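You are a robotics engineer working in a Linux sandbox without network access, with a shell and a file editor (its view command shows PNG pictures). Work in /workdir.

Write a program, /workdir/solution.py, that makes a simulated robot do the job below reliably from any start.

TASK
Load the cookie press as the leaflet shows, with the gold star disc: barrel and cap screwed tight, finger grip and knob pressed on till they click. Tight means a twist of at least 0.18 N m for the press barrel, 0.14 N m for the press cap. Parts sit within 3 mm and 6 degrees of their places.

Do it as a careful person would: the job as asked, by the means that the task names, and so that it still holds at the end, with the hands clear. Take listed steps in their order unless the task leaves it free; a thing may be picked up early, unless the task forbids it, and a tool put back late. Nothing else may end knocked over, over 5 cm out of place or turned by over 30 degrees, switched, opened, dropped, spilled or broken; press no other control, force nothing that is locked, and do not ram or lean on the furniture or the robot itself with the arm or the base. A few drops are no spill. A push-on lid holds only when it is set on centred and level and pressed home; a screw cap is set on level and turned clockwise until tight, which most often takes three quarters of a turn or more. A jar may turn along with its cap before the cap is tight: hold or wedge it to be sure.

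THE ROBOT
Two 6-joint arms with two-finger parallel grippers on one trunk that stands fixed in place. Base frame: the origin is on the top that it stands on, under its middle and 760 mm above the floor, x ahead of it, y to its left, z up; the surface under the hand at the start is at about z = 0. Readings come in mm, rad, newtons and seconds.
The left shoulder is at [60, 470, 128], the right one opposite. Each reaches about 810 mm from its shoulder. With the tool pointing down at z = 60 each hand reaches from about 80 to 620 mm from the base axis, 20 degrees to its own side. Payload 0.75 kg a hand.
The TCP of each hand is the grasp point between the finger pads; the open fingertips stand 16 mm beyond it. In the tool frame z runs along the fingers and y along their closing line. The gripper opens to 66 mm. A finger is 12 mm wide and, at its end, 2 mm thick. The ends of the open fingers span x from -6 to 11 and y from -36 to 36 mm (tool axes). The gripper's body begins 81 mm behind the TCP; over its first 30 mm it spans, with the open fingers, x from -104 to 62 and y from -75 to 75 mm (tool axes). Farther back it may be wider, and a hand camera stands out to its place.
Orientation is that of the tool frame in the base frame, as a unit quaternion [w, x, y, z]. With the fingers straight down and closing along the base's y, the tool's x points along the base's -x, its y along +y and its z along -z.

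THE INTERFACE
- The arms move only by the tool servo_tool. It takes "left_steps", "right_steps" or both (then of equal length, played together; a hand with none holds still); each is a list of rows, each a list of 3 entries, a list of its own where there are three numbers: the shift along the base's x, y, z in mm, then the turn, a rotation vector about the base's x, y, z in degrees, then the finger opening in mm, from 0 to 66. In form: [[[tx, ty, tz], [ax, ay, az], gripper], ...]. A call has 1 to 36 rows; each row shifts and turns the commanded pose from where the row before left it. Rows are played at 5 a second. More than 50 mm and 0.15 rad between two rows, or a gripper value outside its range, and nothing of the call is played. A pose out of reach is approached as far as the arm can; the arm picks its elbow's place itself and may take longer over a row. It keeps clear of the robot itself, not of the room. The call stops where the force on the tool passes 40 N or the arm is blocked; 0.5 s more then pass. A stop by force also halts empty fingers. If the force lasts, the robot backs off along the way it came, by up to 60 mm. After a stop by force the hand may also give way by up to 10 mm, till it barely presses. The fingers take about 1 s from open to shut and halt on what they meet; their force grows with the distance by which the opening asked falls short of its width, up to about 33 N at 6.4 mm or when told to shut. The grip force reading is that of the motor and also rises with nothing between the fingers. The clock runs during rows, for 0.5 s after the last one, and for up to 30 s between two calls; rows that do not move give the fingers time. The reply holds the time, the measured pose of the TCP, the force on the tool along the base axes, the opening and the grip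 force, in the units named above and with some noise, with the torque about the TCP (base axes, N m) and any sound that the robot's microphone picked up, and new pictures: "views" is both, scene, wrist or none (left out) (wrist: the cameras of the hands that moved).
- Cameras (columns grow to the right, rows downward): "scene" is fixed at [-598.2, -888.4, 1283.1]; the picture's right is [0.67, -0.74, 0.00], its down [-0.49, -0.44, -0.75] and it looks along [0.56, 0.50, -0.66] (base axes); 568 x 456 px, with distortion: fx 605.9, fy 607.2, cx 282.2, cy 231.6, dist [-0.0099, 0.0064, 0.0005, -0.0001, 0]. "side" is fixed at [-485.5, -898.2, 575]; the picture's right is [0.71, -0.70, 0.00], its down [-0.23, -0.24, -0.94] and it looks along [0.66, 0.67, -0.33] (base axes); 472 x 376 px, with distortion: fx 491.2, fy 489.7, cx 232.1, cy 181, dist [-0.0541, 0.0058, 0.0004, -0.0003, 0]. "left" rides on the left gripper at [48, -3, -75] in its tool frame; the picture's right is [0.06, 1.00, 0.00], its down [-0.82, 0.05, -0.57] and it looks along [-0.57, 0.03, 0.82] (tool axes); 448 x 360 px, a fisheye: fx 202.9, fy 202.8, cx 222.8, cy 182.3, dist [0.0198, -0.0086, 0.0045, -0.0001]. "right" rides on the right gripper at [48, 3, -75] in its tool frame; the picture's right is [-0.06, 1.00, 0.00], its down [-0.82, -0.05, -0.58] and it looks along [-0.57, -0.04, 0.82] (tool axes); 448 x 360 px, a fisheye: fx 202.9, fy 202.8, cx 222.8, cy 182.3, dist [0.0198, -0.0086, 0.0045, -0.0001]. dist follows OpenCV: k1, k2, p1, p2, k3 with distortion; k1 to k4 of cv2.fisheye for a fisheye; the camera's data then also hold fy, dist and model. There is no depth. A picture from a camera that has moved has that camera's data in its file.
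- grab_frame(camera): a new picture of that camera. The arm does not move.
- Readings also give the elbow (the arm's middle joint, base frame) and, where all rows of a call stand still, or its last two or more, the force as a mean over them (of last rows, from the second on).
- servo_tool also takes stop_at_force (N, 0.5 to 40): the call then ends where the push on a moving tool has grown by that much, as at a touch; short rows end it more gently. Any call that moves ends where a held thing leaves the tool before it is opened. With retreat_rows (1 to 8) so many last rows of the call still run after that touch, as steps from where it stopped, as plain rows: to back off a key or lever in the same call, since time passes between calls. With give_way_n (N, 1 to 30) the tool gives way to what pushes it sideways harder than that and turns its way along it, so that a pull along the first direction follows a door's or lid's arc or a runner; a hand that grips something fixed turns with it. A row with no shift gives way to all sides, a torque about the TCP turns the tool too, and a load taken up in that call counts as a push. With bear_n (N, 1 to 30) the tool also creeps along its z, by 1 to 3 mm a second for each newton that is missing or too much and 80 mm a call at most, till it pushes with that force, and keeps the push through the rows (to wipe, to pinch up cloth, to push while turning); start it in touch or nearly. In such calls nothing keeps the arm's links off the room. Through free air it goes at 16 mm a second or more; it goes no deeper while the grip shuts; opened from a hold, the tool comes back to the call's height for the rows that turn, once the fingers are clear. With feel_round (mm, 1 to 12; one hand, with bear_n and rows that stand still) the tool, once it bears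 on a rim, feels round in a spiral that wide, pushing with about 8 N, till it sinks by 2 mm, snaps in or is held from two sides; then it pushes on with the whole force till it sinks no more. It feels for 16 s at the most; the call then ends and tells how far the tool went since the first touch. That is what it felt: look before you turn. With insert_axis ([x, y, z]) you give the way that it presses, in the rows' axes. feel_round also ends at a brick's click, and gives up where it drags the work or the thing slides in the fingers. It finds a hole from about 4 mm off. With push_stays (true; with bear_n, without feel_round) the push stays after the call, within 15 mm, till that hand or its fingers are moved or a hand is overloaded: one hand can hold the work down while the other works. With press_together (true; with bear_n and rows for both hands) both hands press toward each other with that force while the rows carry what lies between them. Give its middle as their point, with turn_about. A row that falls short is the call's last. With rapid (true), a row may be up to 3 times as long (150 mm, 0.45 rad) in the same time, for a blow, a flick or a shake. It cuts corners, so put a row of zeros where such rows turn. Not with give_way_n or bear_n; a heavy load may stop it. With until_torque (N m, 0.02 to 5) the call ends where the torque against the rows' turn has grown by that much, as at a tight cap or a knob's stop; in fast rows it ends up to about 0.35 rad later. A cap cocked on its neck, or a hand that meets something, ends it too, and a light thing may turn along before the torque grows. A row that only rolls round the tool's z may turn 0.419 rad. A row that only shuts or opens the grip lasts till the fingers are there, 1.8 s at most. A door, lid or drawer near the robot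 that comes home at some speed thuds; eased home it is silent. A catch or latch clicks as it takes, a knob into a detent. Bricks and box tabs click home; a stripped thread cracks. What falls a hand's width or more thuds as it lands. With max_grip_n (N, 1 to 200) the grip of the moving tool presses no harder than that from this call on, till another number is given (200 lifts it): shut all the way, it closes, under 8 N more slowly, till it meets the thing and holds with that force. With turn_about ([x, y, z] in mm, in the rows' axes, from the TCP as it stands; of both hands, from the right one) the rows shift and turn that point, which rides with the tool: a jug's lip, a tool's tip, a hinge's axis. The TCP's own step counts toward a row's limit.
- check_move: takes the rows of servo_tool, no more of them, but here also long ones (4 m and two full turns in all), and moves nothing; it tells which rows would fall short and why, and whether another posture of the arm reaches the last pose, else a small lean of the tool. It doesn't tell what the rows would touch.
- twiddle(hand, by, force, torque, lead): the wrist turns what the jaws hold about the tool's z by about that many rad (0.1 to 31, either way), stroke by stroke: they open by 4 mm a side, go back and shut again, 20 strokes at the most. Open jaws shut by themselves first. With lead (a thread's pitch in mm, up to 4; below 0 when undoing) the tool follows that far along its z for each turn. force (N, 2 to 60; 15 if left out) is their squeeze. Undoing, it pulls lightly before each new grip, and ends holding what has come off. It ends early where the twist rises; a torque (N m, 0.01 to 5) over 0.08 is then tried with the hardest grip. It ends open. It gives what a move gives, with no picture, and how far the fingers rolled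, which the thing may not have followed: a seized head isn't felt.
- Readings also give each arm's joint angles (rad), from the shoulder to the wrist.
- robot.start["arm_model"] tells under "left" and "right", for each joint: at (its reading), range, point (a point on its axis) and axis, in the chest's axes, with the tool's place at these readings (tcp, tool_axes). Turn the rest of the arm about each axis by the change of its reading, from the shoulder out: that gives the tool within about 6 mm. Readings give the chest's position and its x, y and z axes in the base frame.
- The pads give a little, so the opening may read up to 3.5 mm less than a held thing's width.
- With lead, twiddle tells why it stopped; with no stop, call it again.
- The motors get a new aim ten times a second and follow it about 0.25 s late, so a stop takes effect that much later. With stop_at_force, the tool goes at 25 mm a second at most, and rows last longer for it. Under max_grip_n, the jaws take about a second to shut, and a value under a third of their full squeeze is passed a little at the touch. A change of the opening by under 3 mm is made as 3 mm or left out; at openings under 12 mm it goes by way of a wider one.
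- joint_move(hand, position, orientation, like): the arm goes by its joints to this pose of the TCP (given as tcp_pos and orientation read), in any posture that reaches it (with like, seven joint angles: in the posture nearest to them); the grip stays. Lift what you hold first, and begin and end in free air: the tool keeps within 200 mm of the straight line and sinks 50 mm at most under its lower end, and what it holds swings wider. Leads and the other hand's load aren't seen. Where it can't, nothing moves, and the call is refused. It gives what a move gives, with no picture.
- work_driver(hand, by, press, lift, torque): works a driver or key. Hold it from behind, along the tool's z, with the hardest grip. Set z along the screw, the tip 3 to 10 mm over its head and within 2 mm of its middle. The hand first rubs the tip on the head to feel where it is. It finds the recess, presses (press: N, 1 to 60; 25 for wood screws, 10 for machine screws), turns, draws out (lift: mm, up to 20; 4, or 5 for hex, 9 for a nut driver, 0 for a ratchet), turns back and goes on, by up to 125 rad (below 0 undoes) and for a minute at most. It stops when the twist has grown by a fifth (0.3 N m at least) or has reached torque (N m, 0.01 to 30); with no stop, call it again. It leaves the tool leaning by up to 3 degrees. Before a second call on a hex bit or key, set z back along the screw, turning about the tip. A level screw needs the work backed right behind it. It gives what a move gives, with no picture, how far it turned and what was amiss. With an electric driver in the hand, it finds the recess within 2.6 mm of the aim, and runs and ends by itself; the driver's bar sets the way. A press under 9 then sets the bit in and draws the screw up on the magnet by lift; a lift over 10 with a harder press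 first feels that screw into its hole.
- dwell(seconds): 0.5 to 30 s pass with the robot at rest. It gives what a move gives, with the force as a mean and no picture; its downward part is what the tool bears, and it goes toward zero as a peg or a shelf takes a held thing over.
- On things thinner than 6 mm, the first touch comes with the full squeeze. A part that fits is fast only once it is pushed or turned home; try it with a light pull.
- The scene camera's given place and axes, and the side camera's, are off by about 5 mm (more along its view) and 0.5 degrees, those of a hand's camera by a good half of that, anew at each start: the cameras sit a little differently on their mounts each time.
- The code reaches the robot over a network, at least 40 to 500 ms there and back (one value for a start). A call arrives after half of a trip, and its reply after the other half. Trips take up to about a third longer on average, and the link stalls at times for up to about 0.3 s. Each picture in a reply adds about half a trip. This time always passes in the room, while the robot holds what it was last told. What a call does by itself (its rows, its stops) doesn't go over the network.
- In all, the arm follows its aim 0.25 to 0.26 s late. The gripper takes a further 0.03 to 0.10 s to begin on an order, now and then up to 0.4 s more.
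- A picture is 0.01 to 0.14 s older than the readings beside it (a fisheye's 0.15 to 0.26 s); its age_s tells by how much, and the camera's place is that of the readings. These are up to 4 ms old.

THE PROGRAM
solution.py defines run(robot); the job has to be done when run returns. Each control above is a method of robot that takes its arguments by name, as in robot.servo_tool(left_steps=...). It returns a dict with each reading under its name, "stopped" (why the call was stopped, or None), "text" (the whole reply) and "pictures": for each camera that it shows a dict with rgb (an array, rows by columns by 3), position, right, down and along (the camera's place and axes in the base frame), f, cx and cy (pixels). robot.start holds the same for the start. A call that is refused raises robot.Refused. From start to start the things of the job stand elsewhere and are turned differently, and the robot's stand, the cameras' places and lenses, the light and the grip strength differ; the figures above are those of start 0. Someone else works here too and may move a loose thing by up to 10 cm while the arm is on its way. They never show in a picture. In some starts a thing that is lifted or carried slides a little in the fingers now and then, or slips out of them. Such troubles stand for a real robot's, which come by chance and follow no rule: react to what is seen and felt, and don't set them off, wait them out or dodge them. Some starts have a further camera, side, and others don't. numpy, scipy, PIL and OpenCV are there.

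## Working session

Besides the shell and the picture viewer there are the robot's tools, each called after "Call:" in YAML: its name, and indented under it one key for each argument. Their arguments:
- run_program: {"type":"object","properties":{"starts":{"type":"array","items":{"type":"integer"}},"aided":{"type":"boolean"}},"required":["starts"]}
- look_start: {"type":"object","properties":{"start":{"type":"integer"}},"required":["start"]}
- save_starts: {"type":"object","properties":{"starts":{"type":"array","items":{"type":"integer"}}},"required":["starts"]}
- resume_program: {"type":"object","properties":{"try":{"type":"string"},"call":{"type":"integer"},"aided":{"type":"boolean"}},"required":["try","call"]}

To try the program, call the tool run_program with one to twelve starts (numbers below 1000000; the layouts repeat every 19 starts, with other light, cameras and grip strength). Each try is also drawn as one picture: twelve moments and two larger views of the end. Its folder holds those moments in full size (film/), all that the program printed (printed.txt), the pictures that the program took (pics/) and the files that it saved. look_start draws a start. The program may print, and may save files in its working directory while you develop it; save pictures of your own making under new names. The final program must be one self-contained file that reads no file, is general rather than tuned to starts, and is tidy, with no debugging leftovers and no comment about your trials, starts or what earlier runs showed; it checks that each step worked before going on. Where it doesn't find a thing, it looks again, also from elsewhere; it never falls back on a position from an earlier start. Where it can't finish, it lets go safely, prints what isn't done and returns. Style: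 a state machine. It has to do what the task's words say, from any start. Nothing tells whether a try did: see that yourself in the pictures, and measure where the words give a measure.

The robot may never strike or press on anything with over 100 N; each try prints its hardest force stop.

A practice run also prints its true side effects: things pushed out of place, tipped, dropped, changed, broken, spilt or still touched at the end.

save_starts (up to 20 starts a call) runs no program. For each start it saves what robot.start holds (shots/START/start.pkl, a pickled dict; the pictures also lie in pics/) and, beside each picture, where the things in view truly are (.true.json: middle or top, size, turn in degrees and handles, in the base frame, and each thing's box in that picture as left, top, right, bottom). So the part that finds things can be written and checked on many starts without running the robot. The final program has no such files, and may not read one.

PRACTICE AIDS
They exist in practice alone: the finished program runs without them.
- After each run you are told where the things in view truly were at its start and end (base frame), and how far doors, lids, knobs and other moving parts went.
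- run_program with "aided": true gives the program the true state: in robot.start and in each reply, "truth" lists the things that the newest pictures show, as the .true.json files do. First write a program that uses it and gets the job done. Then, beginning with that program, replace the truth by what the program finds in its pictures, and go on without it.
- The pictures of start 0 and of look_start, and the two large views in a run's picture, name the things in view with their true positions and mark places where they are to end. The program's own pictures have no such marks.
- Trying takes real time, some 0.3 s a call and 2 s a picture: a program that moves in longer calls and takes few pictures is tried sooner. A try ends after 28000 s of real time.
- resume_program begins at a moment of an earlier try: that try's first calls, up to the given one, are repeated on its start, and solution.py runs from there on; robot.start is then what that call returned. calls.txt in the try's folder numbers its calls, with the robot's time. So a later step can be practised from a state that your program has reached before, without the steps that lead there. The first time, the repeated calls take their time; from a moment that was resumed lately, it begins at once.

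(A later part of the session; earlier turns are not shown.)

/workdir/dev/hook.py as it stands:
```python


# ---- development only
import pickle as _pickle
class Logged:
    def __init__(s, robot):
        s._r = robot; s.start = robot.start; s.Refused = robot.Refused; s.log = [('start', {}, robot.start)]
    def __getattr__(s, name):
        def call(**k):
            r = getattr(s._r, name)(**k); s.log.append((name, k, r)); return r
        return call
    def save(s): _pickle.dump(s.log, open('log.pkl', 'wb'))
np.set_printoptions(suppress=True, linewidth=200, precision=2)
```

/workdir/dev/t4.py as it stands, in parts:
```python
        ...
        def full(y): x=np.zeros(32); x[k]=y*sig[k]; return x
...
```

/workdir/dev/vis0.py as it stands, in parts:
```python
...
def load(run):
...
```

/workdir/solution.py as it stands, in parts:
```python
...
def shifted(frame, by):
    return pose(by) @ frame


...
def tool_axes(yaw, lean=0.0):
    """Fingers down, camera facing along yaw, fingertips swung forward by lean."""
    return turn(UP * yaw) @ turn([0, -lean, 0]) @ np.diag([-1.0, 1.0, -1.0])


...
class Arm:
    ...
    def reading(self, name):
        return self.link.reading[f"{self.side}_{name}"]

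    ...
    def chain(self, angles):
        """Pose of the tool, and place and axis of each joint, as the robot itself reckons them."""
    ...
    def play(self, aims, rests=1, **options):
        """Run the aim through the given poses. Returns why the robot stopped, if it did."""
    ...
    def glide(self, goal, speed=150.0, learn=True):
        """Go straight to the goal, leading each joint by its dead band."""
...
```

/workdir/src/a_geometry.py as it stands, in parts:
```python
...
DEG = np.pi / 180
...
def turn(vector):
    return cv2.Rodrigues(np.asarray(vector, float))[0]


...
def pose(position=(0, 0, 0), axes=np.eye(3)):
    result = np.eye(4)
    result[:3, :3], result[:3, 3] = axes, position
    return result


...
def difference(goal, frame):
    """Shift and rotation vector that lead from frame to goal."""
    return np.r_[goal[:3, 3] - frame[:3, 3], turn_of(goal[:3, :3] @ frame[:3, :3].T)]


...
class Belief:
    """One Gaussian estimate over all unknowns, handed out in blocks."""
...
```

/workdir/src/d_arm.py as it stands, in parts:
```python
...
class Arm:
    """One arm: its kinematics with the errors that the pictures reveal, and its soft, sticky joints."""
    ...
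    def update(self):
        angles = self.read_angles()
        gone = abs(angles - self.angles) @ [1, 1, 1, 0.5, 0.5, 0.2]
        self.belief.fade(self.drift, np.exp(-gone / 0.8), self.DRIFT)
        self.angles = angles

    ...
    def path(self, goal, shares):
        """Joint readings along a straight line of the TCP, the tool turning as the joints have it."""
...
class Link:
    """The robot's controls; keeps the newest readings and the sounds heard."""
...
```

Call:
run_program:
  starts: [1,2,3,4,5,6,7,8,9,10,11,12]
  aided: true

```text
start 1: the program ran to its end; ended at 51 s after 35 calls; force stops 0; side effects: none; picture: runs/006_start1/film.png
truly, at the start (base frame, mm): cookie press foot middle [211.0, 62.0, 26.0], turned -80.0 degrees; star disc middle [130.0, 149.0, 21.0], turned -80.0 degrees; dough log middle [227.0, 267.0, 51.0], turned -80.0 degrees; press plunger middle [310.0, -48.0, 66.0], turned -80.0 degrees; press barrel middle [270.0, 188.0, 70.0], turned -80.0 degrees; press cap middle [180.0, -55.0, 26.0], turned -80.0 degrees; finger grip middle [314.0, 79.0, 18.0], turned -80.0 degrees; plunger knob middle [284.0, -134.0, 28.0], turned -80.0 degrees; wire bail middle [307.0, 450.0, 299.0], turned to 0.0 degrees (shut 0.0, open 115.0); bottle stopper middle [307.0, 450.0, 305.0], turned 28.0 degrees; glass water bottle middle [307.0, 450.0, 153.0], turned 28.0 degrees; beach stone middle [451.0, 433.0, 162.0], turned 54.0 degrees; beach stone middle [444.0, 478.0, 160.0], turned -143.0 degrees; cup of rice middle [400.0, -491.0, 26.0], turned 8.0 degrees; beach stone middle [482.0, 391.0, 162.0], turned 117.0 degrees; beach stone middle [484.0, 421.0, 145.0], turned -97.0 degrees
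truly, at the end (base frame, mm): cookie press foot middle [211.0, 62.0, 26.0], turned -80.0 degrees; star disc middle [130.0, 149.0, 21.0], turned -80.0 degrees; dough log middle [227.0, 267.0, 51.0], turned -80.0 degrees; press plunger middle [310.0, -48.0, 66.0], turned -80.0 degrees; press barrel middle [270.0, 188.0, 70.0], turned -80.0 degrees; press cap middle [180.0, -55.0, 26.0], turned -80.0 degrees; finger grip middle [314.0, 79.0, 18.0], turned -80.0 degrees; plunger knob middle [284.0, -134.0, 28.0], turned -80.0 degrees; wire bail middle [307.0, 450.0, 299.0], turned to 0.0 degrees (shut 0.0, open 115.0); bottle stopper middle [307.0, 450.0, 305.0], turned 28.0 degrees; baking board middle [230.0, 65.0, 10.0], turned -80.0 degrees; clover disc middle [115.0, 238.0, 21.0], turned -80.0 degrees; glass water bottle middle [307.0, 450.0, 153.0], turned 28.0 degrees; orange half middle [340.0, -293.0, 28.0], turned 9.0 degrees; beach stone middle [451.0, 433.0, 162.0], turned 54.0 degrees; beach stone middle [482.0, 391.0, 162.0], turned 117.0 degrees
truly, parts that move: wire bail turns from 0 (shut) to 115 (open) degrees: 0 at the start, 0 to 0 on the way, 0 at the end
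left err [ 2.9 -2.4 -1.   0.   0.2 -0.3] [-0.9 -0.  -1.2  0.   0.1 -0.2] 7
left err [-0.1  1.9 -1.3  0.5 -0.3 -0.3] [-0.4  0.9 -0.   0.   0.   0.1] 7
right err [-0.3  1.7  1.7 -0.3 -0.   0.2] [-0.4 -1.1 -1.1 -0.1  0.1 -0.1] 7
[ -5. -12.  -6.  -2.  -1.  -7.] [ 7.  7. 10.  2.  6.  5.] [-1. -8.  4. -2. -2.  1.] [ 1. 11. 12. -2. -1. 11.]

start 2: the program ran to its end; ended at 59 s after 35 calls; force stops 0; side effects: none; picture: runs/006_start2/film.png
truly, at the start (base frame, mm): cookie press foot middle [221.0, 48.0, 26.0], turned -86.0 degrees; star disc middle [148.0, 143.0, 21.0], turned -86.0 degrees; dough log middle [256.0, 251.0, 51.0], turned -86.0 degrees; press plunger middle [309.0, -71.0, 66.0], turned -86.0 degrees; press barrel middle [292.0, 168.0, 70.0], turned -86.0 degrees; press cap middle [179.0, -66.0, 26.0], turned -86.0 degrees; finger grip middle [325.0, 55.0, 18.0], turned -86.0 degrees; plunger knob middle [275.0, -154.0, 28.0], turned -86.0 degrees; bottle stopper middle [354.0, 442.0, 305.0], turned 22.0 degrees; wire bail middle [354.0, 442.0, 299.0], turned to 0.0 degrees (shut 0.0, open 115.0); cup of rice middle [339.0, -504.0, 26.0], turned 2.0 degrees; cream jug middle [501.0, -589.0, 73.0], turned -158.0 degrees; orange half middle [304.0, -370.0, 28.0], turned 2.0 degrees; orange half middle [364.0, -333.0, 28.0], turned 2.0 degrees; fruit plate middle [323.0, -334.0, 11.0], turned 2.0 degrees; walnut middle [301.0, -634.0, 23.0], turned -148.0 degrees
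truly, at the end (base frame, mm): cookie press foot middle [221.0, 48.0, 26.0], turned -86.0 degrees; star disc middle [148.0, 143.0, 21.0], turned -86.0 degrees; dough log middle [256.0, 251.0, 51.0], turned -86.0 degrees; press plunger middle [309.0, -71.0, 66.0], turned -86.0 degrees; press barrel middle [292.0, 168.0, 70.0], turned -86.0 degrees; press cap middle [179.0, -66.0, 26.0], turned -86.0 degrees; finger grip middle [325.0, 55.0, 18.0], turned -86.0 degrees; plunger knob middle [275.0, -154.0, 28.0], turned -86.0 degrees; wire bail middle [354.0, 442.0, 299.0], turned to 0.0 degrees (shut 0.0, open 115.0); bottle stopper middle [354.0, 442.0, 305.0], turned 22.0 degrees; baking board middle [240.0, 49.0, 10.0], turned -86.0 degrees; clover disc middle [142.0, 233.0, 21.0], turned -86.0 degrees; orange half middle [302.0, -300.0, 28.0], turned 2.0 degrees; glass water bottle middle [354.0, 442.0, 153.0], turned 22.0 degrees; fruit plate middle [323.0, -334.0, 11.0], turned 2.0 degrees; orange half middle [364.0, -333.0, 28.0], turned 2.0 degrees
truly, parts that move: wire bail turns from 0 (shut) to 115 (open) degrees: 0 at the start, 0 to 0 on the way, 0 at the end
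left err [1.9 0.2 2.1 0.1 0.1 0.5] [ 0.1 -0.9  0.2 -0.1 -0.1 -0.2] 7
left err [ 1.7 -0.6 -3.6  0.5  0.3  0. ] [-0.7 -1.5  0.4 -0.1  0.   0.1] 7
right err [-0.8  2.8  2.6 -0.2  0.4 -0.7] [-0.1 -1.4 -1.3 -0.2  0.1  0.2] 7
[  1.  -7. -15.   1.   2.   5.] [ 4.  9. -4.  3.  5.  6.] [ -6.  -9.   3.  -9.  -6. -11.] [ 1. 12. 12.  4. -2.  1.]

start 3: the program ran to its end; ended at 53 s after 35 calls; force stops 0; side effects: none; picture: runs/006_start3/film.png
truly, at the start (base frame, mm): cookie press foot middle [188.0, 47.0, 26.0], turned -85.0 degrees; star disc middle [116.0, 141.0, 21.0], turned -85.0 degrees; dough log middle [222.0, 250.0, 51.0], turned -85.0 degrees; press plunger middle [278.0, -72.0, 66.0], turned -85.0 degrees; press barrel middle [259.0, 168.0, 70.0], turned -85.0 degrees; press cap middle [147.0, -67.0, 26.0], turned -85.0 degrees; finger grip middle [293.0, 55.0, 18.0], turned -85.0 degrees; plunger knob middle [244.0, -155.0, 28.0], turned -85.0 degrees; wire bail middle [308.0, 406.0, 299.0], turned to 0.0 degrees (shut 0.0, open 115.0); bottle stopper middle [308.0, 406.0, 305.0], turned 24.0 degrees; glass water bottle middle [308.0, 406.0, 153.0], turned 24.0 degrees; orange half middle [350.0, -368.0, 28.0], turned 4.0 degrees; cup of rice middle [332.0, -540.0, 26.0], turned 4.0 degrees; orange half middle [292.0, -407.0, 28.0], turned 4.0 degrees; cream jug middle [498.0, -618.0, 73.0], turned -156.0 degrees; fruit plate middle [310.0, -371.0, 11.0], turned 4.0 degrees
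truly, at the end (base frame, mm): cookie press foot middle [188.0, 47.0, 26.0], turned -85.0 degrees; star disc middle [116.0, 141.0, 21.0], turned -85.0 degrees; dough log middle [222.0, 250.0, 51.0], turned -85.0 degrees; press plunger middle [278.0, -72.0, 66.0], turned -85.0 degrees; press barrel middle [259.0, 168.0, 70.0], turned -85.0 degrees; press cap middle [147.0, -67.0, 26.0], turned -85.0 degrees; finger grip middle [293.0, 55.0, 18.0], turned -85.0 degrees; plunger knob middle [244.0, -155.0, 28.0], turned -85.0 degrees; wire bail middle [308.0, 406.0, 299.0], turned to 0.0 degrees (shut 0.0, open 115.0); bottle stopper middle [308.0, 406.0, 305.0], turned 24.0 degrees; baking board middle [208.0, 48.0, 10.0], turned -85.0 degrees; glass water bottle middle [308.0, 406.0, 153.0], turned 24.0 degrees; clover disc middle [108.0, 231.0, 21.0], turned -85.0 degrees; orange half middle [287.0, -338.0, 28.0], turned 4.0 degrees; beach stone middle [447.0, 424.0, 160.0], turned -147.0 degrees; fruit plate middle [310.0, -371.0, 11.0], turned 4.0 degrees
truly, parts that move: wire bail turns from 0 (shut) to 115 (open) degrees: 0 at the start, 0 to 0 on the way, 0 at the end
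left err [-0.4 -0.1  1.1  0.   0.2  0.2] [ 0.6  0.7 -0.1  0.3 -0.1  0.1] 7
left err [-0.5 -1.9 -4.1  0.9  0.   0. ] [ 0.2 -0.2  0.1 -0.   0.   0.2] 7
right err [-1.9  0.3  0.9  0.   0.1 -0.1] [ 1.  -0.   0.4  0.   0.  -0.1] 7
[ -9.  -9. -11.  -4.  -0.  -0.] [-2. 15. -4.  5.  4.  1.] [-5. -8. -2. -6. -5. -8.] [ 2. 12. 14.  4.  4. -2.]

start 4: the program ran to its end; ended at 60 s after 35 calls; force stops 0; side effects: none; picture: runs/006_start4/film.png
truly, at the start (base frame, mm): cookie press foot middle [202.0, 104.0, 26.0], turned -89.0 degrees; star disc middle [136.0, 203.0, 21.0], turned -89.0 degrees; dough log middle [250.0, 305.0, 51.0], turned -89.0 degrees; press plunger middle [283.0, -20.0, 66.0], turned -89.0 degrees; press barrel middle [281.0, 220.0, 70.0], turned -89.0 degrees; press cap middle [153.0, -7.0, 26.0], turned -89.0 degrees; finger grip middle [307.0, 105.0, 18.0], turned -89.0 degrees; plunger knob middle [244.0, -101.0, 28.0], turned -89.0 degrees; wire bail middle [346.0, 463.0, 299.0], turned to 0.0 degrees (shut 0.0, open 115.0); bottle stopper middle [346.0, 463.0, 305.0], turned 21.0 degrees; cream jug middle [473.0, -570.0, 73.0], turned -159.0 degrees; cup of rice middle [312.0, -482.0, 26.0], turned 1.0 degrees; glass water bottle middle [346.0, 463.0, 153.0], turned 21.0 degrees; beach stone middle [512.0, 381.0, 162.0], turned 110.0 degrees; orange half middle [341.0, -312.0, 28.0], turned 1.0 degrees; orange half middle [280.0, -347.0, 28.0], turned 1.0 degrees
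truly, at the end (base frame, mm): cookie press foot middle [202.0, 104.0, 26.0], turned -89.0 degrees; star disc middle [136.0, 203.0, 21.0], turned -89.0 degrees; dough log middle [250.0, 305.0, 51.0], turned -89.0 degrees; press plunger middle [283.0, -20.0, 66.0], turned -89.0 degrees; press barrel middle [281.0, 220.0, 70.0], turned -89.0 degrees; press cap middle [153.0, -7.0, 26.0], turned -89.0 degrees; finger grip middle [307.0, 105.0, 18.0], turned -89.0 degrees; plunger knob middle [244.0, -101.0, 28.0], turned -89.0 degrees; wire bail middle [346.0, 463.0, 299.0], turned to 0.0 degrees (shut 0.0, open 115.0); bottle stopper middle [346.0, 463.0, 305.0], turned 21.0 degrees; orange half middle [280.0, -277.0, 28.0], turned 1.0 degrees; clover disc middle [135.0, 293.0, 21.0], turned -89.0 degrees; baking board middle [222.0, 104.0, 10.0], turned -89.0 degrees; glass water bottle middle [346.0, 463.0, 153.0], turned 21.0 degrees; fruit plate middle [300.0, -312.0, 11.0], turned 1.0 degrees; orange half middle [341.0, -312.0, 28.0], turned 1.0 degrees
truly, parts that move: wire bail turns from 0 (shut) to 115 (open) degrees: 0 at the start, 0 to 0 on the way, 0 at the end
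left err [-0.7 -1.2  0.8  0.  -0.2  0. ] [-0.3  0.3 -0.3  0.2  0.1  0.3] 7
left err [ 0.5 -0.7 -4.6  0.6  0.1 -0.4] [ 0.1 -0.5  0.6 -0.1 -0.1 -0. ] 7
right err [-1.7  0.1  2.2 -0.4  0.5 -0.4] [ 1.   1.   0.1  0.3 -0.3  0.2] 7
[ -3.  -8. -10.  -7.   3.  -3.] [ 1. 11.  1.  3.  4. -0.] [-7. -7.  1. -1. -4. -8.] [-1. 15. 13.  5. -3.  2.]

start 5: the program ran to its end; ended at 44 s after 29 calls; force stops 0; side effects: none; picture: runs/006_start5/film.png
truly, at the start (base frame, mm): cookie press foot middle [222.0, 36.0, 26.0], turned -100.0 degrees; star disc middle [176.0, 146.0, 21.0], turned -100.0 degrees; dough log middle [307.0, 224.0, 51.0], turned -100.0 degrees; press plunger middle [279.0, -101.0, 66.0], turned -100.0 degrees; press barrel middle [321.0, 135.0, 70.0], turned -100.0 degrees; press cap middle [154.0, -64.0, 26.0], turned -100.0 degrees; finger grip middle [326.0, 17.0, 18.0], turned -100.0 degrees; plunger knob middle [225.0, -173.0, 28.0], turned -100.0 degrees; wire bail middle [421.0, 384.0, 299.0], turned to 0.0 degrees (shut 0.0, open 115.0); bottle stopper middle [421.0, 384.0, 305.0], turned 13.0 degrees; glass water bottle middle [421.0, 384.0, 153.0], turned 13.0 degrees; baking board middle [242.0, 32.0, 10.0], turned -100.0 degrees; clover disc middle [192.0, 234.0, 21.0], turned -100.0 degrees; glass globe vase middle [584.0, 323.0, 122.0], turned -7.0 degrees; orange half middle [254.0, -341.0, 28.0], turned -7.0 degrees; cut glass bowl middle [539.0, 543.0, 55.0], turned -7.0 degrees
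truly, at the end (base frame, mm): cookie press foot middle [222.0, 36.0, 26.0], turned -100.0 degrees; star disc middle [176.0, 146.0, 21.0], turned -100.0 degrees; dough log middle [307.0, 224.0, 51.0], turned -100.0 degrees; press plunger middle [279.0, -101.0, 66.0], turned -100.0 degrees; press barrel middle [321.0, 135.0, 70.0], turned -100.0 degrees; press cap middle [154.0, -64.0, 26.0], turned -100.0 degrees; finger grip middle [326.0, 17.0, 18.0], turned -100.0 degrees; plunger knob middle [225.0, -173.0, 28.0], turned -100.0 degrees; baking board middle [242.0, 32.0, 10.0], turned -100.0 degrees; wire bail middle [421.0, 384.0, 299.0], turned to 0.0 degrees (shut 0.0, open 115.0); bottle stopper middle [421.0, 384.0, 305.0], turned 13.0 degrees; clover disc middle [192.0, 234.0, 21.0], turned -100.0 degrees; glass water bottle middle [421.0, 384.0, 153.0], turned 13.0 degrees; orange half middle [254.0, -341.0, 28.0], turned -7.0 degrees; fruit plate middle [270.0, -378.0, 11.0], turned -7.0 degrees; orange half middle [310.0, -383.0, 28.0], turned -7.0 degrees
truly, parts that move: wire bail turns from 0 (shut) to 115 (open) degrees: 0 at the start, 0 to 0 on the way, 0 at the end
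left err [ 0.9 -0.5  1.7 -0.2  0.1  0.4] [ 0.3  0.2 -0.4  0.1 -0.   0.2] 7
left err [-1.8 -0.6 -0.6 -0.3 -0.1 -0. ] [-0.  -0.2  0.7 -0.2 -0.1 -0.1] 6
right err [ 1.4 -0.4  2.   0.7 -1.2 -0.6] [ 0.2  0.1 -0.5 -0.2  0.1 -0. ] 2
[ -9.  -8. -14.  -2.  -0.   1.] [ 1. 15. -1.  6.  6.  7.] [-12.  -8.  -8.   7.  10. -21.] [ -2.  10.   3.  25.  15. -12.]

start 6: the program ran to its end; ended at 52 s after 35 calls; force stops 0; side effects: none; picture: runs/006_start6/film.png
truly, at the start (base frame, mm): cookie press foot middle [222.0, 95.0, 26.0], turned -84.0 degrees; star disc middle [147.0, 188.0, 21.0], turned -84.0 degrees; dough log middle [251.0, 299.0, 51.0], turned -84.0 degrees; press plunger middle [315.0, -21.0, 66.0], turned -84.0 degrees; press barrel middle [290.0, 218.0, 70.0], turned -84.0 degrees; press cap middle [184.0, -19.0, 26.0], turned -84.0 degrees; finger grip middle [327.0, 106.0, 18.0], turned -84.0 degrees; plunger knob middle [283.0, -104.0, 28.0], turned -84.0 degrees; bottle stopper middle [333.0, 463.0, 305.0], turned 27.0 degrees; wire bail middle [333.0, 463.0, 299.0], turned to 0.0 degrees (shut 0.0, open 115.0); cup of rice middle [401.0, -480.0, 26.0], turned 7.0 degrees; beach stone middle [471.0, 487.0, 160.0], turned -144.0 degrees; beach stone middle [477.0, 442.0, 162.0], turned 53.0 degrees; glass water bottle middle [333.0, 463.0, 153.0], turned 27.0 degrees; orange half middle [355.0, -350.0, 28.0], turned 7.0 degrees; walnut middle [375.0, -614.0, 23.0], turned -143.0 degrees
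truly, at the end (base frame, mm): cookie press foot middle [222.0, 95.0, 26.0], turned -84.0 degrees; star disc middle [147.0, 188.0, 21.0], turned -84.0 degrees; dough log middle [251.0, 299.0, 51.0], turned -84.0 degrees; press plunger middle [315.0, -21.0, 66.0], turned -84.0 degrees; press barrel middle [290.0, 218.0, 70.0], turned -84.0 degrees; press cap middle [184.0, -19.0, 26.0], turned -84.0 degrees; finger grip middle [327.0, 106.0, 18.0], turned -84.0 degrees; plunger knob middle [283.0, -104.0, 28.0], turned -84.0 degrees; wire bail middle [333.0, 463.0, 299.0], turned to 0.0 degrees (shut 0.0, open 115.0); bottle stopper middle [333.0, 463.0, 305.0], turned 27.0 degrees; clover disc middle [138.0, 278.0, 21.0], turned -84.0 degrees; baking board middle [242.0, 97.0, 10.0], turned -84.0 degrees; orange half middle [347.0, -281.0, 28.0], turned 7.0 degrees; glass water bottle middle [333.0, 463.0, 153.0], turned 27.0 degrees; fruit plate middle [371.0, -313.0, 11.0], turned 7.0 degrees; orange half middle [411.0, -308.0, 28.0], turned 7.0 degrees
truly, parts that move: wire bail turns from 0 (shut) to 115 (open) degrees: 0 at the start, 0 to 0 on the way, 0 at the end
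left err [ 0.9 -0.6  1.4 -0.2 -0.1  0.1] [-0.2 -0.2 -0.6  0.  -0.   0.2] 7
left err [ 2.1 -0.  -5.2  1.1  0.2 -0.5] [ 0.9  0.2  0.5  0.  -0.4  0. ] 7
right err [ 0.7  0.6  2.2 -0.1 -0.4 -0.2] [-1.1  0.6 -0.2 -0.  -0.1  0.1] 7
[ -0. -12.  -8.  -8.  -0.   8.] [ 4.  6.  6. -4.  3. 11.] [-3. -6.  0. -6. -3. -1.] [ 4. 14. 12.  4. -2.  0.]

start 7: the program ran to its end; ended at 59 s after 35 calls; force stops 0; side effects: none; picture: runs/006_start7/film.png
truly, at the start (base frame, mm): cookie press foot middle [209.0, 10.0, 26.0], turned -96.0 degrees; star disc middle [155.0, 117.0, 21.0], turned -96.0 degrees; dough log middle [281.0, 203.0, 51.0], turned -96.0 degrees; press plunger middle [274.0, -123.0, 66.0], turned -96.0 degrees; press barrel middle [301.0, 115.0, 70.0], turned -96.0 degrees; press cap middle [147.0, -94.0, 26.0], turned -96.0 degrees; finger grip middle [313.0, -2.0, 18.0], turned -96.0 degrees; plunger knob middle [226.0, -198.0, 28.0], turned -96.0 degrees; wire bail middle [396.0, 378.0, 299.0], turned to 0.0 degrees (shut 0.0, open 115.0); bottle stopper middle [396.0, 378.0, 305.0], turned 16.0 degrees; glass water bottle middle [396.0, 378.0, 153.0], turned 16.0 degrees; beach stone middle [532.0, 329.0, 162.0], turned 41.0 degrees; beach stone middle [554.0, 281.0, 162.0], turned 105.0 degrees; beach stone middle [562.0, 310.0, 145.0], turned -110.0 degrees; baking board middle [229.0, 8.0, 10.0], turned -96.0 degrees; clover disc middle [165.0, 206.0, 21.0], turned -96.0 degrees
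truly, at the end (base frame, mm): cookie press foot middle [209.0, 10.0, 26.0], turned -96.0 degrees; star disc middle [155.0, 117.0, 21.0], turned -96.0 degrees; dough log middle [281.0, 203.0, 51.0], turned -96.0 degrees; press plunger middle [274.0, -123.0, 66.0], turned -96.0 degrees; press barrel middle [301.0, 115.0, 70.0], turned -96.0 degrees; press cap middle [147.0, -94.0, 26.0], turned -96.0 degrees; finger grip middle [313.0, -2.0, 18.0], turned -96.0 degrees; plunger knob middle [226.0, -198.0, 28.0], turned -96.0 degrees; baking board middle [229.0, 8.0, 10.0], turned -96.0 degrees; wire bail middle [396.0, 378.0, 299.0], turned to 0.0 degrees (shut 0.0, open 115.0); bottle stopper middle [396.0, 378.0, 305.0], turned 16.0 degrees; clover disc middle [165.0, 206.0, 21.0], turned -96.0 degrees; glass water bottle middle [396.0, 378.0, 153.0], turned 16.0 degrees; orange half middle [263.0, -354.0, 28.0], turned -4.0 degrees; fruit plate middle [280.0, -391.0, 11.0], turned -4.0 degrees; beach stone middle [532.0, 329.0, 162.0], turned 41.0 degrees
truly, parts that move: wire bail turns from 0 (shut) to 115 (open) degrees: 0 at the start, 0 to 0 on the way, 0 at the end
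left err [ 1.5  0.1  0.2 -0.2  0.   0. ] [-0.1  1.1 -0.5  0.3  0.2  0.4] 7
left err [ 1.1 -2.3 -2.5  0.6 -0.   0. ] [ 2.   1.2 -1.6  0.3 -0.4  0. ] 7
right err [-0.  -3.6  2.2 -0.2 -0.9 -0.6] [-0.1 -0.7  1.3 -0.1  0.1  0. ] 7
[ -8.  -7. -15.   0.   4. -14.] [-3. 14. -7.  6.  8. -5.] [-10. -14.  -6.  22.   9. -19.] [ -5.   9.   9.  24.  15. -17.]

start 8: the program ran to its end; ended at 50 s after 35 calls; force stops 0; side effects: none; picture: runs/006_start8/film.png
truly, at the start (base frame, mm): cookie press foot middle [188.0, 112.0, 26.0], turned -79.0 degrees; star disc middle [105.0, 198.0, 21.0], turned -79.0 degrees; dough log middle [199.0, 318.0, 51.0], turned -79.0 degrees; press plunger middle [290.0, 5.0, 66.0], turned -79.0 degrees; press barrel middle [245.0, 240.0, 70.0], turned -79.0 degrees; press cap middle [160.0, -5.0, 26.0], turned -79.0 degrees; finger grip middle [291.0, 132.0, 18.0], turned -79.0 degrees; plunger knob middle [266.0, -82.0, 28.0], turned -79.0 degrees; beach stone middle [422.0, 484.0, 162.0], turned 54.0 degrees; beach stone middle [453.0, 442.0, 162.0], turned 118.0 degrees; beach stone middle [456.0, 472.0, 145.0], turned -97.0 degrees; glass water bottle middle [287.0, 570.0, 135.0], turned -22.0 degrees; beach stone middle [486.0, 397.0, 130.0], turned 15.0 degrees; beach stone middle [500.0, 444.0, 156.0], turned 81.0 degrees; cup of rice middle [376.0, -441.0, 26.0], turned 9.0 degrees; glass globe vase middle [452.0, 487.0, 122.0], turned 8.0 degrees
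truly, at the end (base frame, mm): cookie press foot middle [188.0, 112.0, 26.0], turned -79.0 degrees; star disc middle [105.0, 198.0, 21.0], turned -79.0 degrees; dough log middle [199.0, 318.0, 51.0], turned -79.0 degrees; press plunger middle [290.0, 5.0, 66.0], turned -79.0 degrees; press barrel middle [245.0, 240.0, 70.0], turned -79.0 degrees; press cap middle [160.0, -5.0, 26.0], turned -79.0 degrees; finger grip middle [291.0, 132.0, 18.0], turned -79.0 degrees; plunger knob middle [266.0, -82.0, 28.0], turned -79.0 degrees; orange half middle [315.0, -243.0, 28.0], turned 9.0 degrees; clover disc middle [88.0, 286.0, 21.0], turned -79.0 degrees; baking board middle [208.0, 116.0, 10.0], turned -79.0 degrees; fruit plate middle [341.0, -274.0, 11.0], turned 9.0 degrees; orange half middle [381.0, -268.0, 28.0], turned 9.0 degrees; orange half middle [326.0, -312.0, 28.0], turned 9.0 degrees; glass water bottle middle [287.0, 570.0, 135.0], turned -22.0 degrees; beach stone middle [453.0, 442.0, 162.0], turned 118.0 degrees
left err [-1.1 -0.6  1.5 -0.1  0.3 -0.1] [-1.   0.3  1.1 -0.1  0.2 -0.4] 7
left err [ 1.9  0.8 -1.4  0.5 -0.4 -0.5] [ 1.   0.4 -0.2  0.4 -0.1 -0.1] 7
right err [-2.6  2.   2.9  0.   0.1 -0.2] [-0.6 -0.1 -0.8  0.   0.   0.3] 7
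[-10.  -7.  -7.   1.  -2.  -6.] [-6.  8.  1.  6.  6. -0.] [-2. -4.  1. -3. -7. -2.] [-0. 14. 14.  2. -2.  4.]

start 9: the program ran to its end; ended at 57 s after 35 calls; force stops 0; side effects: none; picture: runs/006_start9/film.png
truly, at the start (base frame, mm): cookie press foot middle [223.0, 71.0, 26.0], turned -92.0 degrees; star disc middle [161.0, 173.0, 21.0], turned -92.0 degrees; dough log middle [279.0, 270.0, 51.0], turned -92.0 degrees; press plunger middle [300.0, -56.0, 66.0], turned -92.0 degrees; press barrel middle [306.0, 184.0, 70.0], turned -92.0 degrees; press cap middle [170.0, -37.0, 26.0], turned -92.0 degrees; finger grip middle [328.0, 68.0, 18.0], turned -92.0 degrees; plunger knob middle [258.0, -135.0, 28.0], turned -92.0 degrees; bottle stopper middle [367.0, 417.0, 305.0], turned 22.0 degrees; wire bail middle [367.0, 417.0, 299.0], turned to 0.0 degrees (shut 0.0, open 115.0); cup of rice middle [348.0, -529.0, 26.0], turned 2.0 degrees; orange half middle [314.0, -395.0, 28.0], turned 2.0 degrees; orange half middle [374.0, -359.0, 28.0], turned 2.0 degrees; cream jug middle [510.0, -615.0, 73.0], turned -158.0 degrees; fruit plate middle [333.0, -360.0, 11.0], turned 2.0 degrees; orange half middle [312.0, -325.0, 28.0], turned 2.0 degrees
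truly, at the end (base frame, mm): cookie press foot middle [223.0, 71.0, 26.0], turned -92.0 degrees; star disc middle [161.0, 173.0, 21.0], turned -92.0 degrees; dough log middle [279.0, 270.0, 51.0], turned -92.0 degrees; press plunger middle [300.0, -56.0, 66.0], turned -92.0 degrees; press barrel middle [306.0, 184.0, 70.0], turned -92.0 degrees; press cap middle [170.0, -37.0, 26.0], turned -92.0 degrees; finger grip middle [328.0, 68.0, 18.0], turned -92.0 degrees; plunger knob middle [258.0, -135.0, 28.0], turned -92.0 degrees; wire bail middle [367.0, 417.0, 299.0], turned to 0.0 degrees (shut 0.0, open 115.0); bottle stopper middle [367.0, 417.0, 305.0], turned 22.0 degrees; baking board middle [243.0, 71.0, 10.0], turned -92.0 degrees; clover disc middle [164.0, 263.0, 21.0], turned -92.0 degrees; glass water bottle middle [367.0, 417.0, 153.0], turned 22.0 degrees; orange half middle [312.0, -325.0, 28.0], turned 2.0 degrees; fruit plate middle [333.0, -360.0, 11.0], turned 2.0 degrees; orange half middle [374.0, -359.0, 28.0], turned 2.0 degrees
truly, parts that move: wire bail turns from 0 (shut) to 115 (open) degrees: 0 at the start, 0 to 0 on the way, 0 at the end
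left err [ 1.1 -0.2  2.2 -0.1  0.1  0. ] [-0.3 -0.6  0.6 -0.2 -0.2 -0.2] 7
left err [-2.7  1.5 -6.8  1.   0.  -0.1] [ 0.3 -0.5  0.7 -0.3  0.2 -0.1] 7
right err [-2.9  2.3  0.8 -0.2  0.3 -0. ] [-0.2 -1.3 -0.4  0.1  0.2  0.5] 7
[-20.  -8. -11.   9.   2. -17.] [-11.  10.   2.  10.   6.  -7.] [-2. -6. -5. -9. -6.  2.] [ 2. 15. 11.  4.  2.  3.]

start 10: the program ran to its end; ended at 53 s after 34 calls; force stops 0; side effects: none; picture: runs/006_start10/film.png
truly, at the start (base frame, mm): cookie press foot middle [180.0, 79.0, 26.0], turned -90.0 degrees; star disc middle [115.0, 179.0, 21.0], turned -90.0 degrees; dough log middle [230.0, 279.0, 51.0], turned -90.0 degrees; press plunger middle [260.0, -46.0, 66.0], turned -90.0 degrees; press barrel middle [260.0, 194.0, 70.0], turned -90.0 degrees; press cap middle [130.0, -31.0, 26.0], turned -90.0 degrees; finger grip middle [285.0, 79.0, 18.0], turned -90.0 degrees; plunger knob middle [220.0, -126.0, 28.0], turned -90.0 degrees; bottle stopper middle [318.0, 473.0, 305.0], turned 22.0 degrees; wire bail middle [318.0, 473.0, 299.0], turned to 0.0 degrees (shut 0.0, open 115.0); cream jug middle [469.0, -557.0, 73.0], turned -158.0 degrees; cup of rice middle [306.0, -473.0, 26.0], turned 2.0 degrees; glass water bottle middle [318.0, 473.0, 153.0], turned 22.0 degrees; beach stone middle [457.0, 486.0, 160.0], turned -149.0 degrees; orange half middle [330.0, -302.0, 28.0], turned 2.0 degrees; orange half middle [271.0, -339.0, 28.0], turned 2.0 degrees
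truly, at the end (base frame, mm): cookie press foot middle [180.0, 79.0, 26.0], turned -90.0 degrees; star disc middle [115.0, 179.0, 21.0], turned -90.0 degrees; dough log middle [230.0, 279.0, 51.0], turned -90.0 degrees; press plunger middle [260.0, -46.0, 66.0], turned -90.0 degrees; press barrel middle [260.0, 194.0, 70.0], turned -90.0 degrees; press cap middle [130.0, -31.0, 26.0], turned -90.0 degrees; finger grip middle [285.0, 79.0, 18.0], turned -90.0 degrees; plunger knob middle [220.0, -126.0, 28.0], turned -90.0 degrees; wire bail middle [318.0, 473.0, 299.0], turned to 0.0 degrees (shut 0.0, open 115.0); bottle stopper middle [318.0, 473.0, 305.0], turned 22.0 degrees; orange half middle [268.0, -269.0, 28.0], turned 2.0 degrees; baking board middle [200.0, 79.0, 10.0], turned -90.0 degrees; clover disc middle [115.0, 269.0, 21.0], turned -90.0 degrees; glass water bottle middle [318.0, 473.0, 153.0], turned 22.0 degrees; fruit plate middle [290.0, -303.0, 11.0], turned 2.0 degrees; orange half middle [330.0, -302.0, 28.0], turned 2.0 degrees
truly, parts that move: wire bail turns from 0 (shut) to 115 (open) degrees: 0 at the start, 0 to 0 on the way, 0 at the end
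left err [ 1.  -0.1  1.8  0.2  0.1  0.4] [-0.1 -0.  -1.3  0.2  0.1  0. ] 7
left err [-0.4 -0.2 -3.3  0.7  0.4 -0.3] [-0.2 -0.1 -0.5 -0.1  0.3 -0.2] 6
right err [-2.   2.1  1.9 -0.2  0.4 -0.3] [ 0.6 -0.6  0.1  0.1  0.4 -0.4] 7
[ -4. -17.  -1.   2.  -6. -16.] [-2.  1. 14.  3.  1. -3.] [ -3. -10.  -1.  -2. -11.  -9.] [ 4. 14. 17. -1.  1.  3.]

start 11: the program ran to its end; ended at 51 s after 35 calls; force stops 0; side effects: none; picture: runs/006_start11/film.png
truly, at the start (base frame, mm): cookie press foot middle [190.0, 114.0, 26.0], turned -93.0 degrees; star disc middle [129.0, 217.0, 21.0], turned -93.0 degrees; dough log middle [249.0, 311.0, 51.0], turned -93.0 degrees; press plunger middle [263.0, -15.0, 66.0], turned -93.0 degrees; press barrel middle [275.0, 225.0, 70.0], turned -93.0 degrees; press cap middle [134.0, 6.0, 26.0], turned -93.0 degrees; finger grip middle [294.0, 109.0, 18.0], turned -93.0 degrees; plunger knob middle [220.0, -93.0, 28.0], turned -93.0 degrees; cream jug middle [427.0, -572.0, 73.0], turned -162.0 degrees; wire bail middle [348.0, 466.0, 299.0], turned to 0.0 degrees (shut 0.0, open 115.0); cup of rice middle [270.0, -477.0, 26.0], turned -2.0 degrees; orange half middle [307.0, -308.0, 28.0], turned -2.0 degrees; orange half middle [245.0, -340.0, 28.0], turned -2.0 degrees; walnut middle [259.0, -626.0, 23.0], turned 88.0 degrees; walnut middle [224.0, -604.0, 23.0], turned -152.0 degrees; juice glass middle [529.0, -275.0, 54.0], turned -92.0 degrees
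truly, at the end (base frame, mm): cookie press foot middle [190.0, 114.0, 26.0], turned -93.0 degrees; star disc middle [129.0, 217.0, 21.0], turned -93.0 degrees; dough log middle [249.0, 311.0, 51.0], turned -93.0 degrees; press plunger middle [263.0, -15.0, 66.0], turned -93.0 degrees; press barrel middle [275.0, 225.0, 70.0], turned -93.0 degrees; press cap middle [134.0, 6.0, 26.0], turned -93.0 degrees; finger grip middle [294.0, 109.0, 18.0], turned -93.0 degrees; plunger knob middle [220.0, -93.0, 28.0], turned -93.0 degrees; wire bail middle [348.0, 466.0, 299.0], turned to 0.0 degrees (shut 0.0, open 115.0); bottle stopper middle [348.0, 466.0, 305.0], turned 18.0 degrees; orange half middle [247.0, -271.0, 28.0], turned -2.0 degrees; clover disc middle [134.0, 306.0, 21.0], turned -93.0 degrees; baking board middle [210.0, 113.0, 10.0], turned -93.0 degrees; fruit plate middle [266.0, -306.0, 11.0], turned -2.0 degrees; orange half middle [307.0, -308.0, 28.0], turned -2.0 degrees; glass water bottle middle [348.0, 466.0, 153.0], turned 18.0 degrees
truly, parts that move: wire bail turns from 0 (shut) to 115 (open) degrees: 0 at the start, 0 to 0 on the way, 0 at the end
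left err [-0.3 -0.4  0.3  0.3 -0.  -0. ] [-0.1  0.5  1.   0.1  0.2  0.1] 7
left err [ 1.6  0.2 -6.   0.5 -0.3 -0.4] [-0.2 -0.8 -1.  -0.1 -0.2  0.1] 7
right err [-1.9  1.8  1.3 -0.3  0.4 -0.3] [ 0.2 -0.3  0.1  0.   0.2  0. ] 7
[ -0. -16.  -4.   0.   1.   7.] [ 4.  5. 12.  7. 14.  8.] [ -1.  -5.   2.  -8. -12.  -2.] [ 3. 14. 18. -3.  3.  3.]

start 12: the program ran to its end; ended at 52 s after 35 calls; force stops 0; side effects: none; picture: runs/006_start12/film.png
truly, at the start (base frame, mm): cookie press foot middle [200.0, 79.0, 26.0], turned -87.0 degrees; star disc middle [129.0, 175.0, 21.0], turned -87.0 degrees; dough log middle [238.0, 281.0, 51.0], turned -87.0 degrees; press plunger middle [287.0, -41.0, 66.0], turned -87.0 degrees; press barrel middle [273.0, 198.0, 70.0], turned -87.0 degrees; press cap middle [157.0, -34.0, 26.0], turned -87.0 degrees; finger grip middle [305.0, 85.0, 18.0], turned -87.0 degrees; plunger knob middle [252.0, -124.0, 28.0], turned -87.0 degrees; bottle stopper middle [349.0, 454.0, 305.0], turned 20.0 degrees; wire bail middle [349.0, 454.0, 299.0], turned to 0.0 degrees (shut 0.0, open 115.0); baking board middle [220.0, 80.0, 10.0], turned -87.0 degrees; glass water bottle middle [349.0, 454.0, 153.0], turned 20.0 degrees; beach stone middle [488.0, 415.0, 162.0], turned 45.0 degrees; beach stone middle [513.0, 369.0, 162.0], turned 109.0 degrees; beach stone middle [489.0, 461.0, 160.0], turned -152.0 degrees; beach stone middle [520.0, 399.0, 145.0], turned -106.0 degrees
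truly, at the end (base frame, mm): cookie press foot middle [200.0, 79.0, 26.0], turned -87.0 degrees; star disc middle [129.0, 175.0, 21.0], turned -87.0 degrees; dough log middle [238.0, 281.0, 51.0], turned -87.0 degrees; press plunger middle [287.0, -41.0, 66.0], turned -87.0 degrees; press barrel middle [273.0, 198.0, 70.0], turned -87.0 degrees; press cap middle [157.0, -34.0, 26.0], turned -87.0 degrees; finger grip middle [305.0, 85.0, 18.0], turned -87.0 degrees; plunger knob middle [252.0, -124.0, 28.0], turned -87.0 degrees; wire bail middle [349.0, 454.0, 299.0], turned to 0.0 degrees (shut 0.0, open 115.0); bottle stopper middle [349.0, 454.0, 305.0], turned 20.0 degrees; orange half middle [269.0, -285.0, 28.0], turned 0.0 degrees; baking board middle [220.0, 80.0, 10.0], turned -87.0 degrees; clover disc middle [124.0, 265.0, 21.0], turned -87.0 degrees; glass water bottle middle [349.0, 454.0, 153.0], turned 20.0 degrees; fruit plate middle [289.0, -320.0, 11.0], turned 0.0 degrees; orange half middle [330.0, -321.0, 28.0], turned 0.0 degrees
truly, parts that move: wire bail turns from 0 (shut) to 115 (open) degrees: 0 at the start, 0 to 0 on the way, 0 at the end
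left err [ 0.3 -1.2  2.8 -0.4  0.1  0.3] [ 0.3  0.6  0.4 -0.  -0.1  0.2] 7
left err [-0.9 -2.8 -4.6  0.6 -0.  -0.1] [ 0.5  0.7 -0.3 -0.1 -0.2 -0.1] 7
right err [-1.1 -3.1  2.9 -0.1 -0.9 -0.8] [ 0.6 -0.3 -0.1 -0.1 -0.1  0. ] 7
[ -4.  -8. -15. -11.   1.  -2.] [ 2. 15. -2.  5.  7.  4.] [-11. -10. -11.  21.  17. -20.] [  1.  10.  -2.  26.  19. -13.]
```

```bash
cd /workdir && cat > dev/lib.py <<'E'
import glob, pickle, sys
sys.path.insert(0, '/workdir')
exec(''.join(open(f).read() for f in sorted(glob.glob('/workdir/src/*.py'))))
np.set_printoptions(suppress=True, linewidth=220, precision=2)
def getlog(run): return pickle.load(open(f'/workdir/runs/{run}/log.pkl', 'rb'))
class Stub:
    def __init__(s, start): s.start = start
E
cat > dev/t7.py <<'E'
from lib import *
for run in sys.argv[1:]:
    log=getlog(run); link=Link(Stub(log[0][2])); b=Belief(); L,R=link.arms=[Arm(link,s,b) for s in('left','right')]
    idle=[]
    for i,(n,k,r) in enumerate(log[1:]):
        if n!='servo_tool': continue
        link.reading=r; L.update(); R.update()
        if 'left_steps' in k:
            for t,a,g in k['left_steps']: L.aim=pose(L.aim[:3,3]+t,turn(np.array(a)*DEG)@L.aim[:3,:3])
            print(i,len(k['left_steps']),(L.angles*1000).round(1),((L.angles-L.lag)*1000).round(1),r['left_tcp_pos'])
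            if i>6: idle.append(np.r_[r['right_tcp_pos'],R.angles*1000,np.array(r['right_joint angles'])*1000])
    print(np.std(idle,0))
E
python dev/t7.py 006_start7
```

```text
0 9 [ 652.7   -4.9 1085.1   -1.8 2076.8  648.6] [ 650.5   -5.7 1089.1    0.2 2077.9  649.8] [314.2, 276.2, 369.9]
2 8 [1004.7 -217.  1321.5   -2.2 2042.7  996.9] [1006.1 -236.6 1338.7    3.8 2034.1 1007.6] [200.1, 250.5, 369.0]
3 9 [1158.9  100.1 1136.8   -2.4 1907.9 1161.2] [1156.7   95.5 1139.1    6.9 1898.2 1165.6] [209.5, 129.3, 319.2]
5 9 [1139.3  439.8  911.4   -1.5 1794.5 1138.1] [1129.2  434.6  914.1   10.1 1781.2 1131.2] [258.5, 40.0, 239.8]
6 3 [1131.3  446.9  899.4    4.7 1788.9 1133.3] [1125.4  434.5  914.3   12.4 1777.6 1131.3] [262.3, 37.9, 239.9]
7 3 [1135.3  447.3  915.2   -5.5 1786.1 1134.8] [1133.2  415.9  930.6   -2.2 1787.3 1131.3] [261.7, 39.3, 235.1]
8 4 [1138.   433.8  914.6    0.5 1793.9 1133.2] [1133.2  407.8  914.5    8.5 1792.1 1131.3] [258.3, 41.0, 241.7]
9 3 [1135.6  439.9  905.5   -0.4 1786.6 1130.8] [1129.6  433.9  911.7    8.5 1779.6 1131.3] [260.9, 38.4, 241.5]
10 3 [1134.6  442.3  912.8    0.7 1795.6 1136. ] [1129.6  433.8  927.3    8.8 1789.1 1139.3] [260.1, 40.8, 238.2]
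11 3 [1135.   441.9  912.7    0.3 1792.6 1141.7] [1133.4  413.1  918.     8.8 1783.2 1139.3] [260.2, 40.2, 238.5]
12 3 [1136.7  438.2  911.6   -0.  1785.3 1129.5] [1133.4  410.4  917.1    8.8 1781.6 1128. ] [260.0, 38.9, 240.5]
14 11 [1026.5  -45.6 1610.8    6.  1569.1  414.7] [1024.5  -59.8 1617.8    8.8 1567.3  417.3] [238.9, 172.3, 232.5]
15 4 [1026.5  -28.  1607.2    7.1 1568.4  416.6] [1032.9  -24.5 1601.4    3.6 1570.3  426.4] [240.1, 169.9, 227.4]
16 3 [1034.   -28.2 1600.8    3.3 1573.1  424. ] [1036.9  -46.2 1597.6   -3.1 1572.8  426.4] [238.6, 168.7, 229.4]
17 3 [1030.8  -32.8 1600.    -0.4 1573.3  420.8] [1028.4  -50.  1610.3   -6.  1569.2  421.4] [240.1, 169.9, 231.3]
18 3 [1028.4  -32.9 1600.4   -0.2 1573.3  417.7] [1028.4  -50.  1613.7   -6.  1566.9  421.4] [240.7, 170.4, 231.2]
19 3 [1028.   -30.3 1612.1    0.2 1566.9  417.5] [1033.3  -28.6 1616.6   -6.  1564.6  421.4] [240.3, 171.2, 226.7]
20 4 [1035.1  -28.9 1599.6   -2.8 1574.   420.8] [1035.7  -49.3 1600.2   -6.  1570.7  421.4] [239.4, 169.1, 230.0]
21 3 [1032.4  -33.2 1599.4    8.8 1574.1  420.7] [1028.1  -52.4 1607.9    8.5 1566.4  421.4] [238.0, 168.8, 231.6]
23 9 [ 963.3 -415.2 1797.4    0.2 1748.6  180.7] [ 966.6 -429.3 1812.8   -5.4 1744.9  185.5] [191.5, 280.8, 283.2]
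[0. 0. 0. 0. 0. 0. 0. 0. 0. 0. 0. 0. 0. 0. 0. 0.]
```

```bash
cd /workdir && cat > dev/e6.py <<'E'
def run(robot):
    robot = Logged(robot)
    try:
        link = Link(robot); belief = Belief()
        L, R = link.arms = [Arm(link, s, belief) for s in ('left', 'right')]
        p = L.pose; L.glide(shifted(p, [0, 0, max(0, 370 - p[2, 3])]))
        R.glide(pose([240, -300, 230], tool_axes(0)))
        L.glide(pose([200, 250, 370], tool_axes(0)))
        L.glide(pose([210, 60, 180], tool_axes(-60 * DEG)))
        q0 = L.angles - L.lag; cur = np.zeros(6); out = []
        def to(v, n, rests=1):
            nonlocal cur
            L.play([L.chain(q0 + (cur + (v - cur) * (k + 1) / n) / 1000)[0] for k in range(n)], rests=rests); cur = np.array(v, float)
            out.append(np.r_[n, cur, (L.angles - q0) * 1000, np.array(L.reading('joint angles'))[L.JOINTS], L.reading('tcp_pos'), L.reading('orientation')])
        A = np.array([10, 24, 22, 14, 14, 14.])
        to(A, 8)
        for s in np.r_[np.linspace(1, -1, 21)[1:], np.linspace(-1, 1, 21)[1:]]: to(A * s, 2)
        for n in (1, 3, 10):
            for s in (-1, 1, -1, 1): to(A * s, n); to(A * s, 1)
        for j in range(5):
            for s in np.r_[np.linspace(1, -1, 9)[1:], np.linspace(-1, 1, 9)[1:]]:
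                v = A.copy(); v[j] *= s; to(v, 2)
        np.save('out.npy', out)
    finally:
        robot.save()
E
cat src/[a-d]_*.py dev/hook.py dev/e6.py > solution.py
```

```text
(no output)
```

Call:
run_program:
  starts: [7]
  aided: true

```text
start 7: the program ran to its end; ended at 216 s after 149 calls; force stops 0; side effects: none; picture: runs/007_start7/film.png
truly, at the start (base frame, mm): cookie press foot middle [209.0, 10.0, 26.0], turned -96.0 degrees; star disc middle [155.0, 117.0, 21.0], turned -96.0 degrees; dough log middle [281.0, 203.0, 51.0], turned -96.0 degrees; press plunger middle [274.0, -123.0, 66.0], turned -96.0 degrees; press barrel middle [301.0, 115.0, 70.0], turned -96.0 degrees; press cap middle [147.0, -94.0, 26.0], turned -96.0 degrees; finger grip middle [313.0, -2.0, 18.0], turned -96.0 degrees; plunger knob middle [226.0, -198.0, 28.0], turned -96.0 degrees; wire bail middle [396.0, 378.0, 299.0], turned to 0.0 degrees (shut 0.0, open 115.0); bottle stopper middle [396.0, 378.0, 305.0], turned 16.0 degrees; glass water bottle middle [396.0, 378.0, 153.0], turned 16.0 degrees; beach stone middle [532.0, 329.0, 162.0], turned 41.0 degrees; beach stone middle [554.0, 281.0, 162.0], turned 105.0 degrees; beach stone middle [562.0, 310.0, 145.0], turned -110.0 degrees; baking board middle [229.0, 8.0, 10.0], turned -96.0 degrees; clover disc middle [165.0, 206.0, 21.0], turned -96.0 degrees
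truly, at the end (base frame, mm): cookie press foot middle [209.0, 10.0, 26.0], turned -96.0 degrees; star disc middle [155.0, 117.0, 21.0], turned -96.0 degrees; dough log middle [281.0, 203.0, 51.0], turned -96.0 degrees; press plunger middle [274.0, -123.0, 66.0], turned -96.0 degrees; press barrel middle [301.0, 115.0, 70.0], turned -96.0 degrees; press cap middle [147.0, -94.0, 26.0], turned -96.0 degrees; finger grip middle [313.0, -2.0, 18.0], turned -96.0 degrees; plunger knob middle [226.0, -198.0, 28.0], turned -96.0 degrees; baking board middle [229.0, 8.0, 10.0], turned -96.0 degrees; clover disc middle [165.0, 206.0, 21.0], turned -96.0 degrees; orange half middle [263.0, -354.0, 28.0], turned -4.0 degrees; orange half middle [321.0, -394.0, 28.0], turned -4.0 degrees; orange half middle [257.0, -424.0, 28.0], turned -5.0 degrees; fruit plate middle [280.0, -391.0, 11.0], turned -4.0 degrees; cup of rice middle [277.0, -561.0, 26.0], turned -4.0 degrees; juice glass middle [545.0, -371.0, 54.0], turned -94.0 degrees
truly, parts that move: wire bail turns from 0 (shut) to 115 (open) degrees: 0 at the start, 0 to 0 on the way, 0 at the end
```

```bash
cd /workdir && cat > dev/t8.py <<'E'
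from lib import *
import matplotlib; matplotlib.use('Agg'); import matplotlib.pyplot as plt
o=np.load('runs/007_start7/out.npy'); aim=o[:,1:7]; q=o[:,7:13]
f,ax=plt.subplots(6,1,figsize=(17,13))
for j in range(6): ax[j].plot(aim[:,j],'.-'); ax[j].plot(q[:,j],'.-'); ax[j].grid()
plt.tight_layout(); plt.savefig('v/a.png',dpi=85)
log=getlog('007_start7'); link=Link(Stub(log[0][2])); L=Arm(link,'left',Belief())
u=2*np.pi/4096; J=np.round(o[:,13:19]/u)*u; print('snap resid',np.abs(J-o[:,13:19]).max(0)*1000)
D=np.array([difference(pose(r[19:22],Rotation.from_quat(np.roll(r[22:26],-1)).as_matrix()),L.chain(j)[0]) for r,j in zip(o,J)]); print(D.mean(0)*[1,1,1,1e3,1e3,1e3],D.std(0)*[1,1,1,1e3,1e3,1e3])
E
python dev/t8.py
```

```text
Traceback (most recent call last):
  File "/workdir/dev/t8.py", line 2, in <module>
    import matplotlib; matplotlib.use('Agg'); import matplotlib.pyplot as plt
    ^^^^^^^^^^^^^^^^^
ModuleNotFoundError: No module named 'matplotlib'
```

```bash
cd /workdir && cat >> dev/lib.py <<'E'
def plot(panels, out, w=1600, h=170):
    ims=[]
    for ys in panels:
        im=np.full((h,w,3),255,'u1'); lo=min(np.min(y) for y in ys); hi=max(np.max(y) for y in ys)+1e-9
        for y,c in zip(ys,[(200,0,0),(0,0,220),(0,150,0),(0,0,0)]):
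            P=np.c_[np.linspace(50,w-5,len(y)),h-6-(np.array(y)-lo)/(hi-lo)*(h-12)].astype('i4'); cv2.polylines(im,[P],False,c,1,cv2.LINE_AA)
            for p in P: cv2.circle(im,tuple(p),2,c,-1)
        cv2.putText(im,'%.3g'%hi,(0,12),0,.45,(0,0,0)); cv2.putText(im,'%.3g'%lo,(0,h-4),0,.45,(0,0,0)); im[-1]=128; ims.append(im)
    cv2.imwrite(out,np.vstack(ims))
E
sed -i '2d' dev/t8.py && python - <<'E'
s=open('/workdir/dev/t8.py').read().split('\n')
s=[l for l in s if not l.startswith(('f,ax','for j in range(6): ax','plt.'))]
s.append("plot([[aim[:,j],q[:,j]] for j in range(6)],'v/a.png')")
open('/workdir/dev/t8.py','w').write('\n'.join(s))
E
python dev/t8.py
```

```text
snap resid [0.76 0.75 0.75 0.74 0.77 0.74]
[-0.1  -0.04 -0.08 -0.14  0.05 -0.45] [0.34 0.24 0.38 1.41 0.9  1.27]
```

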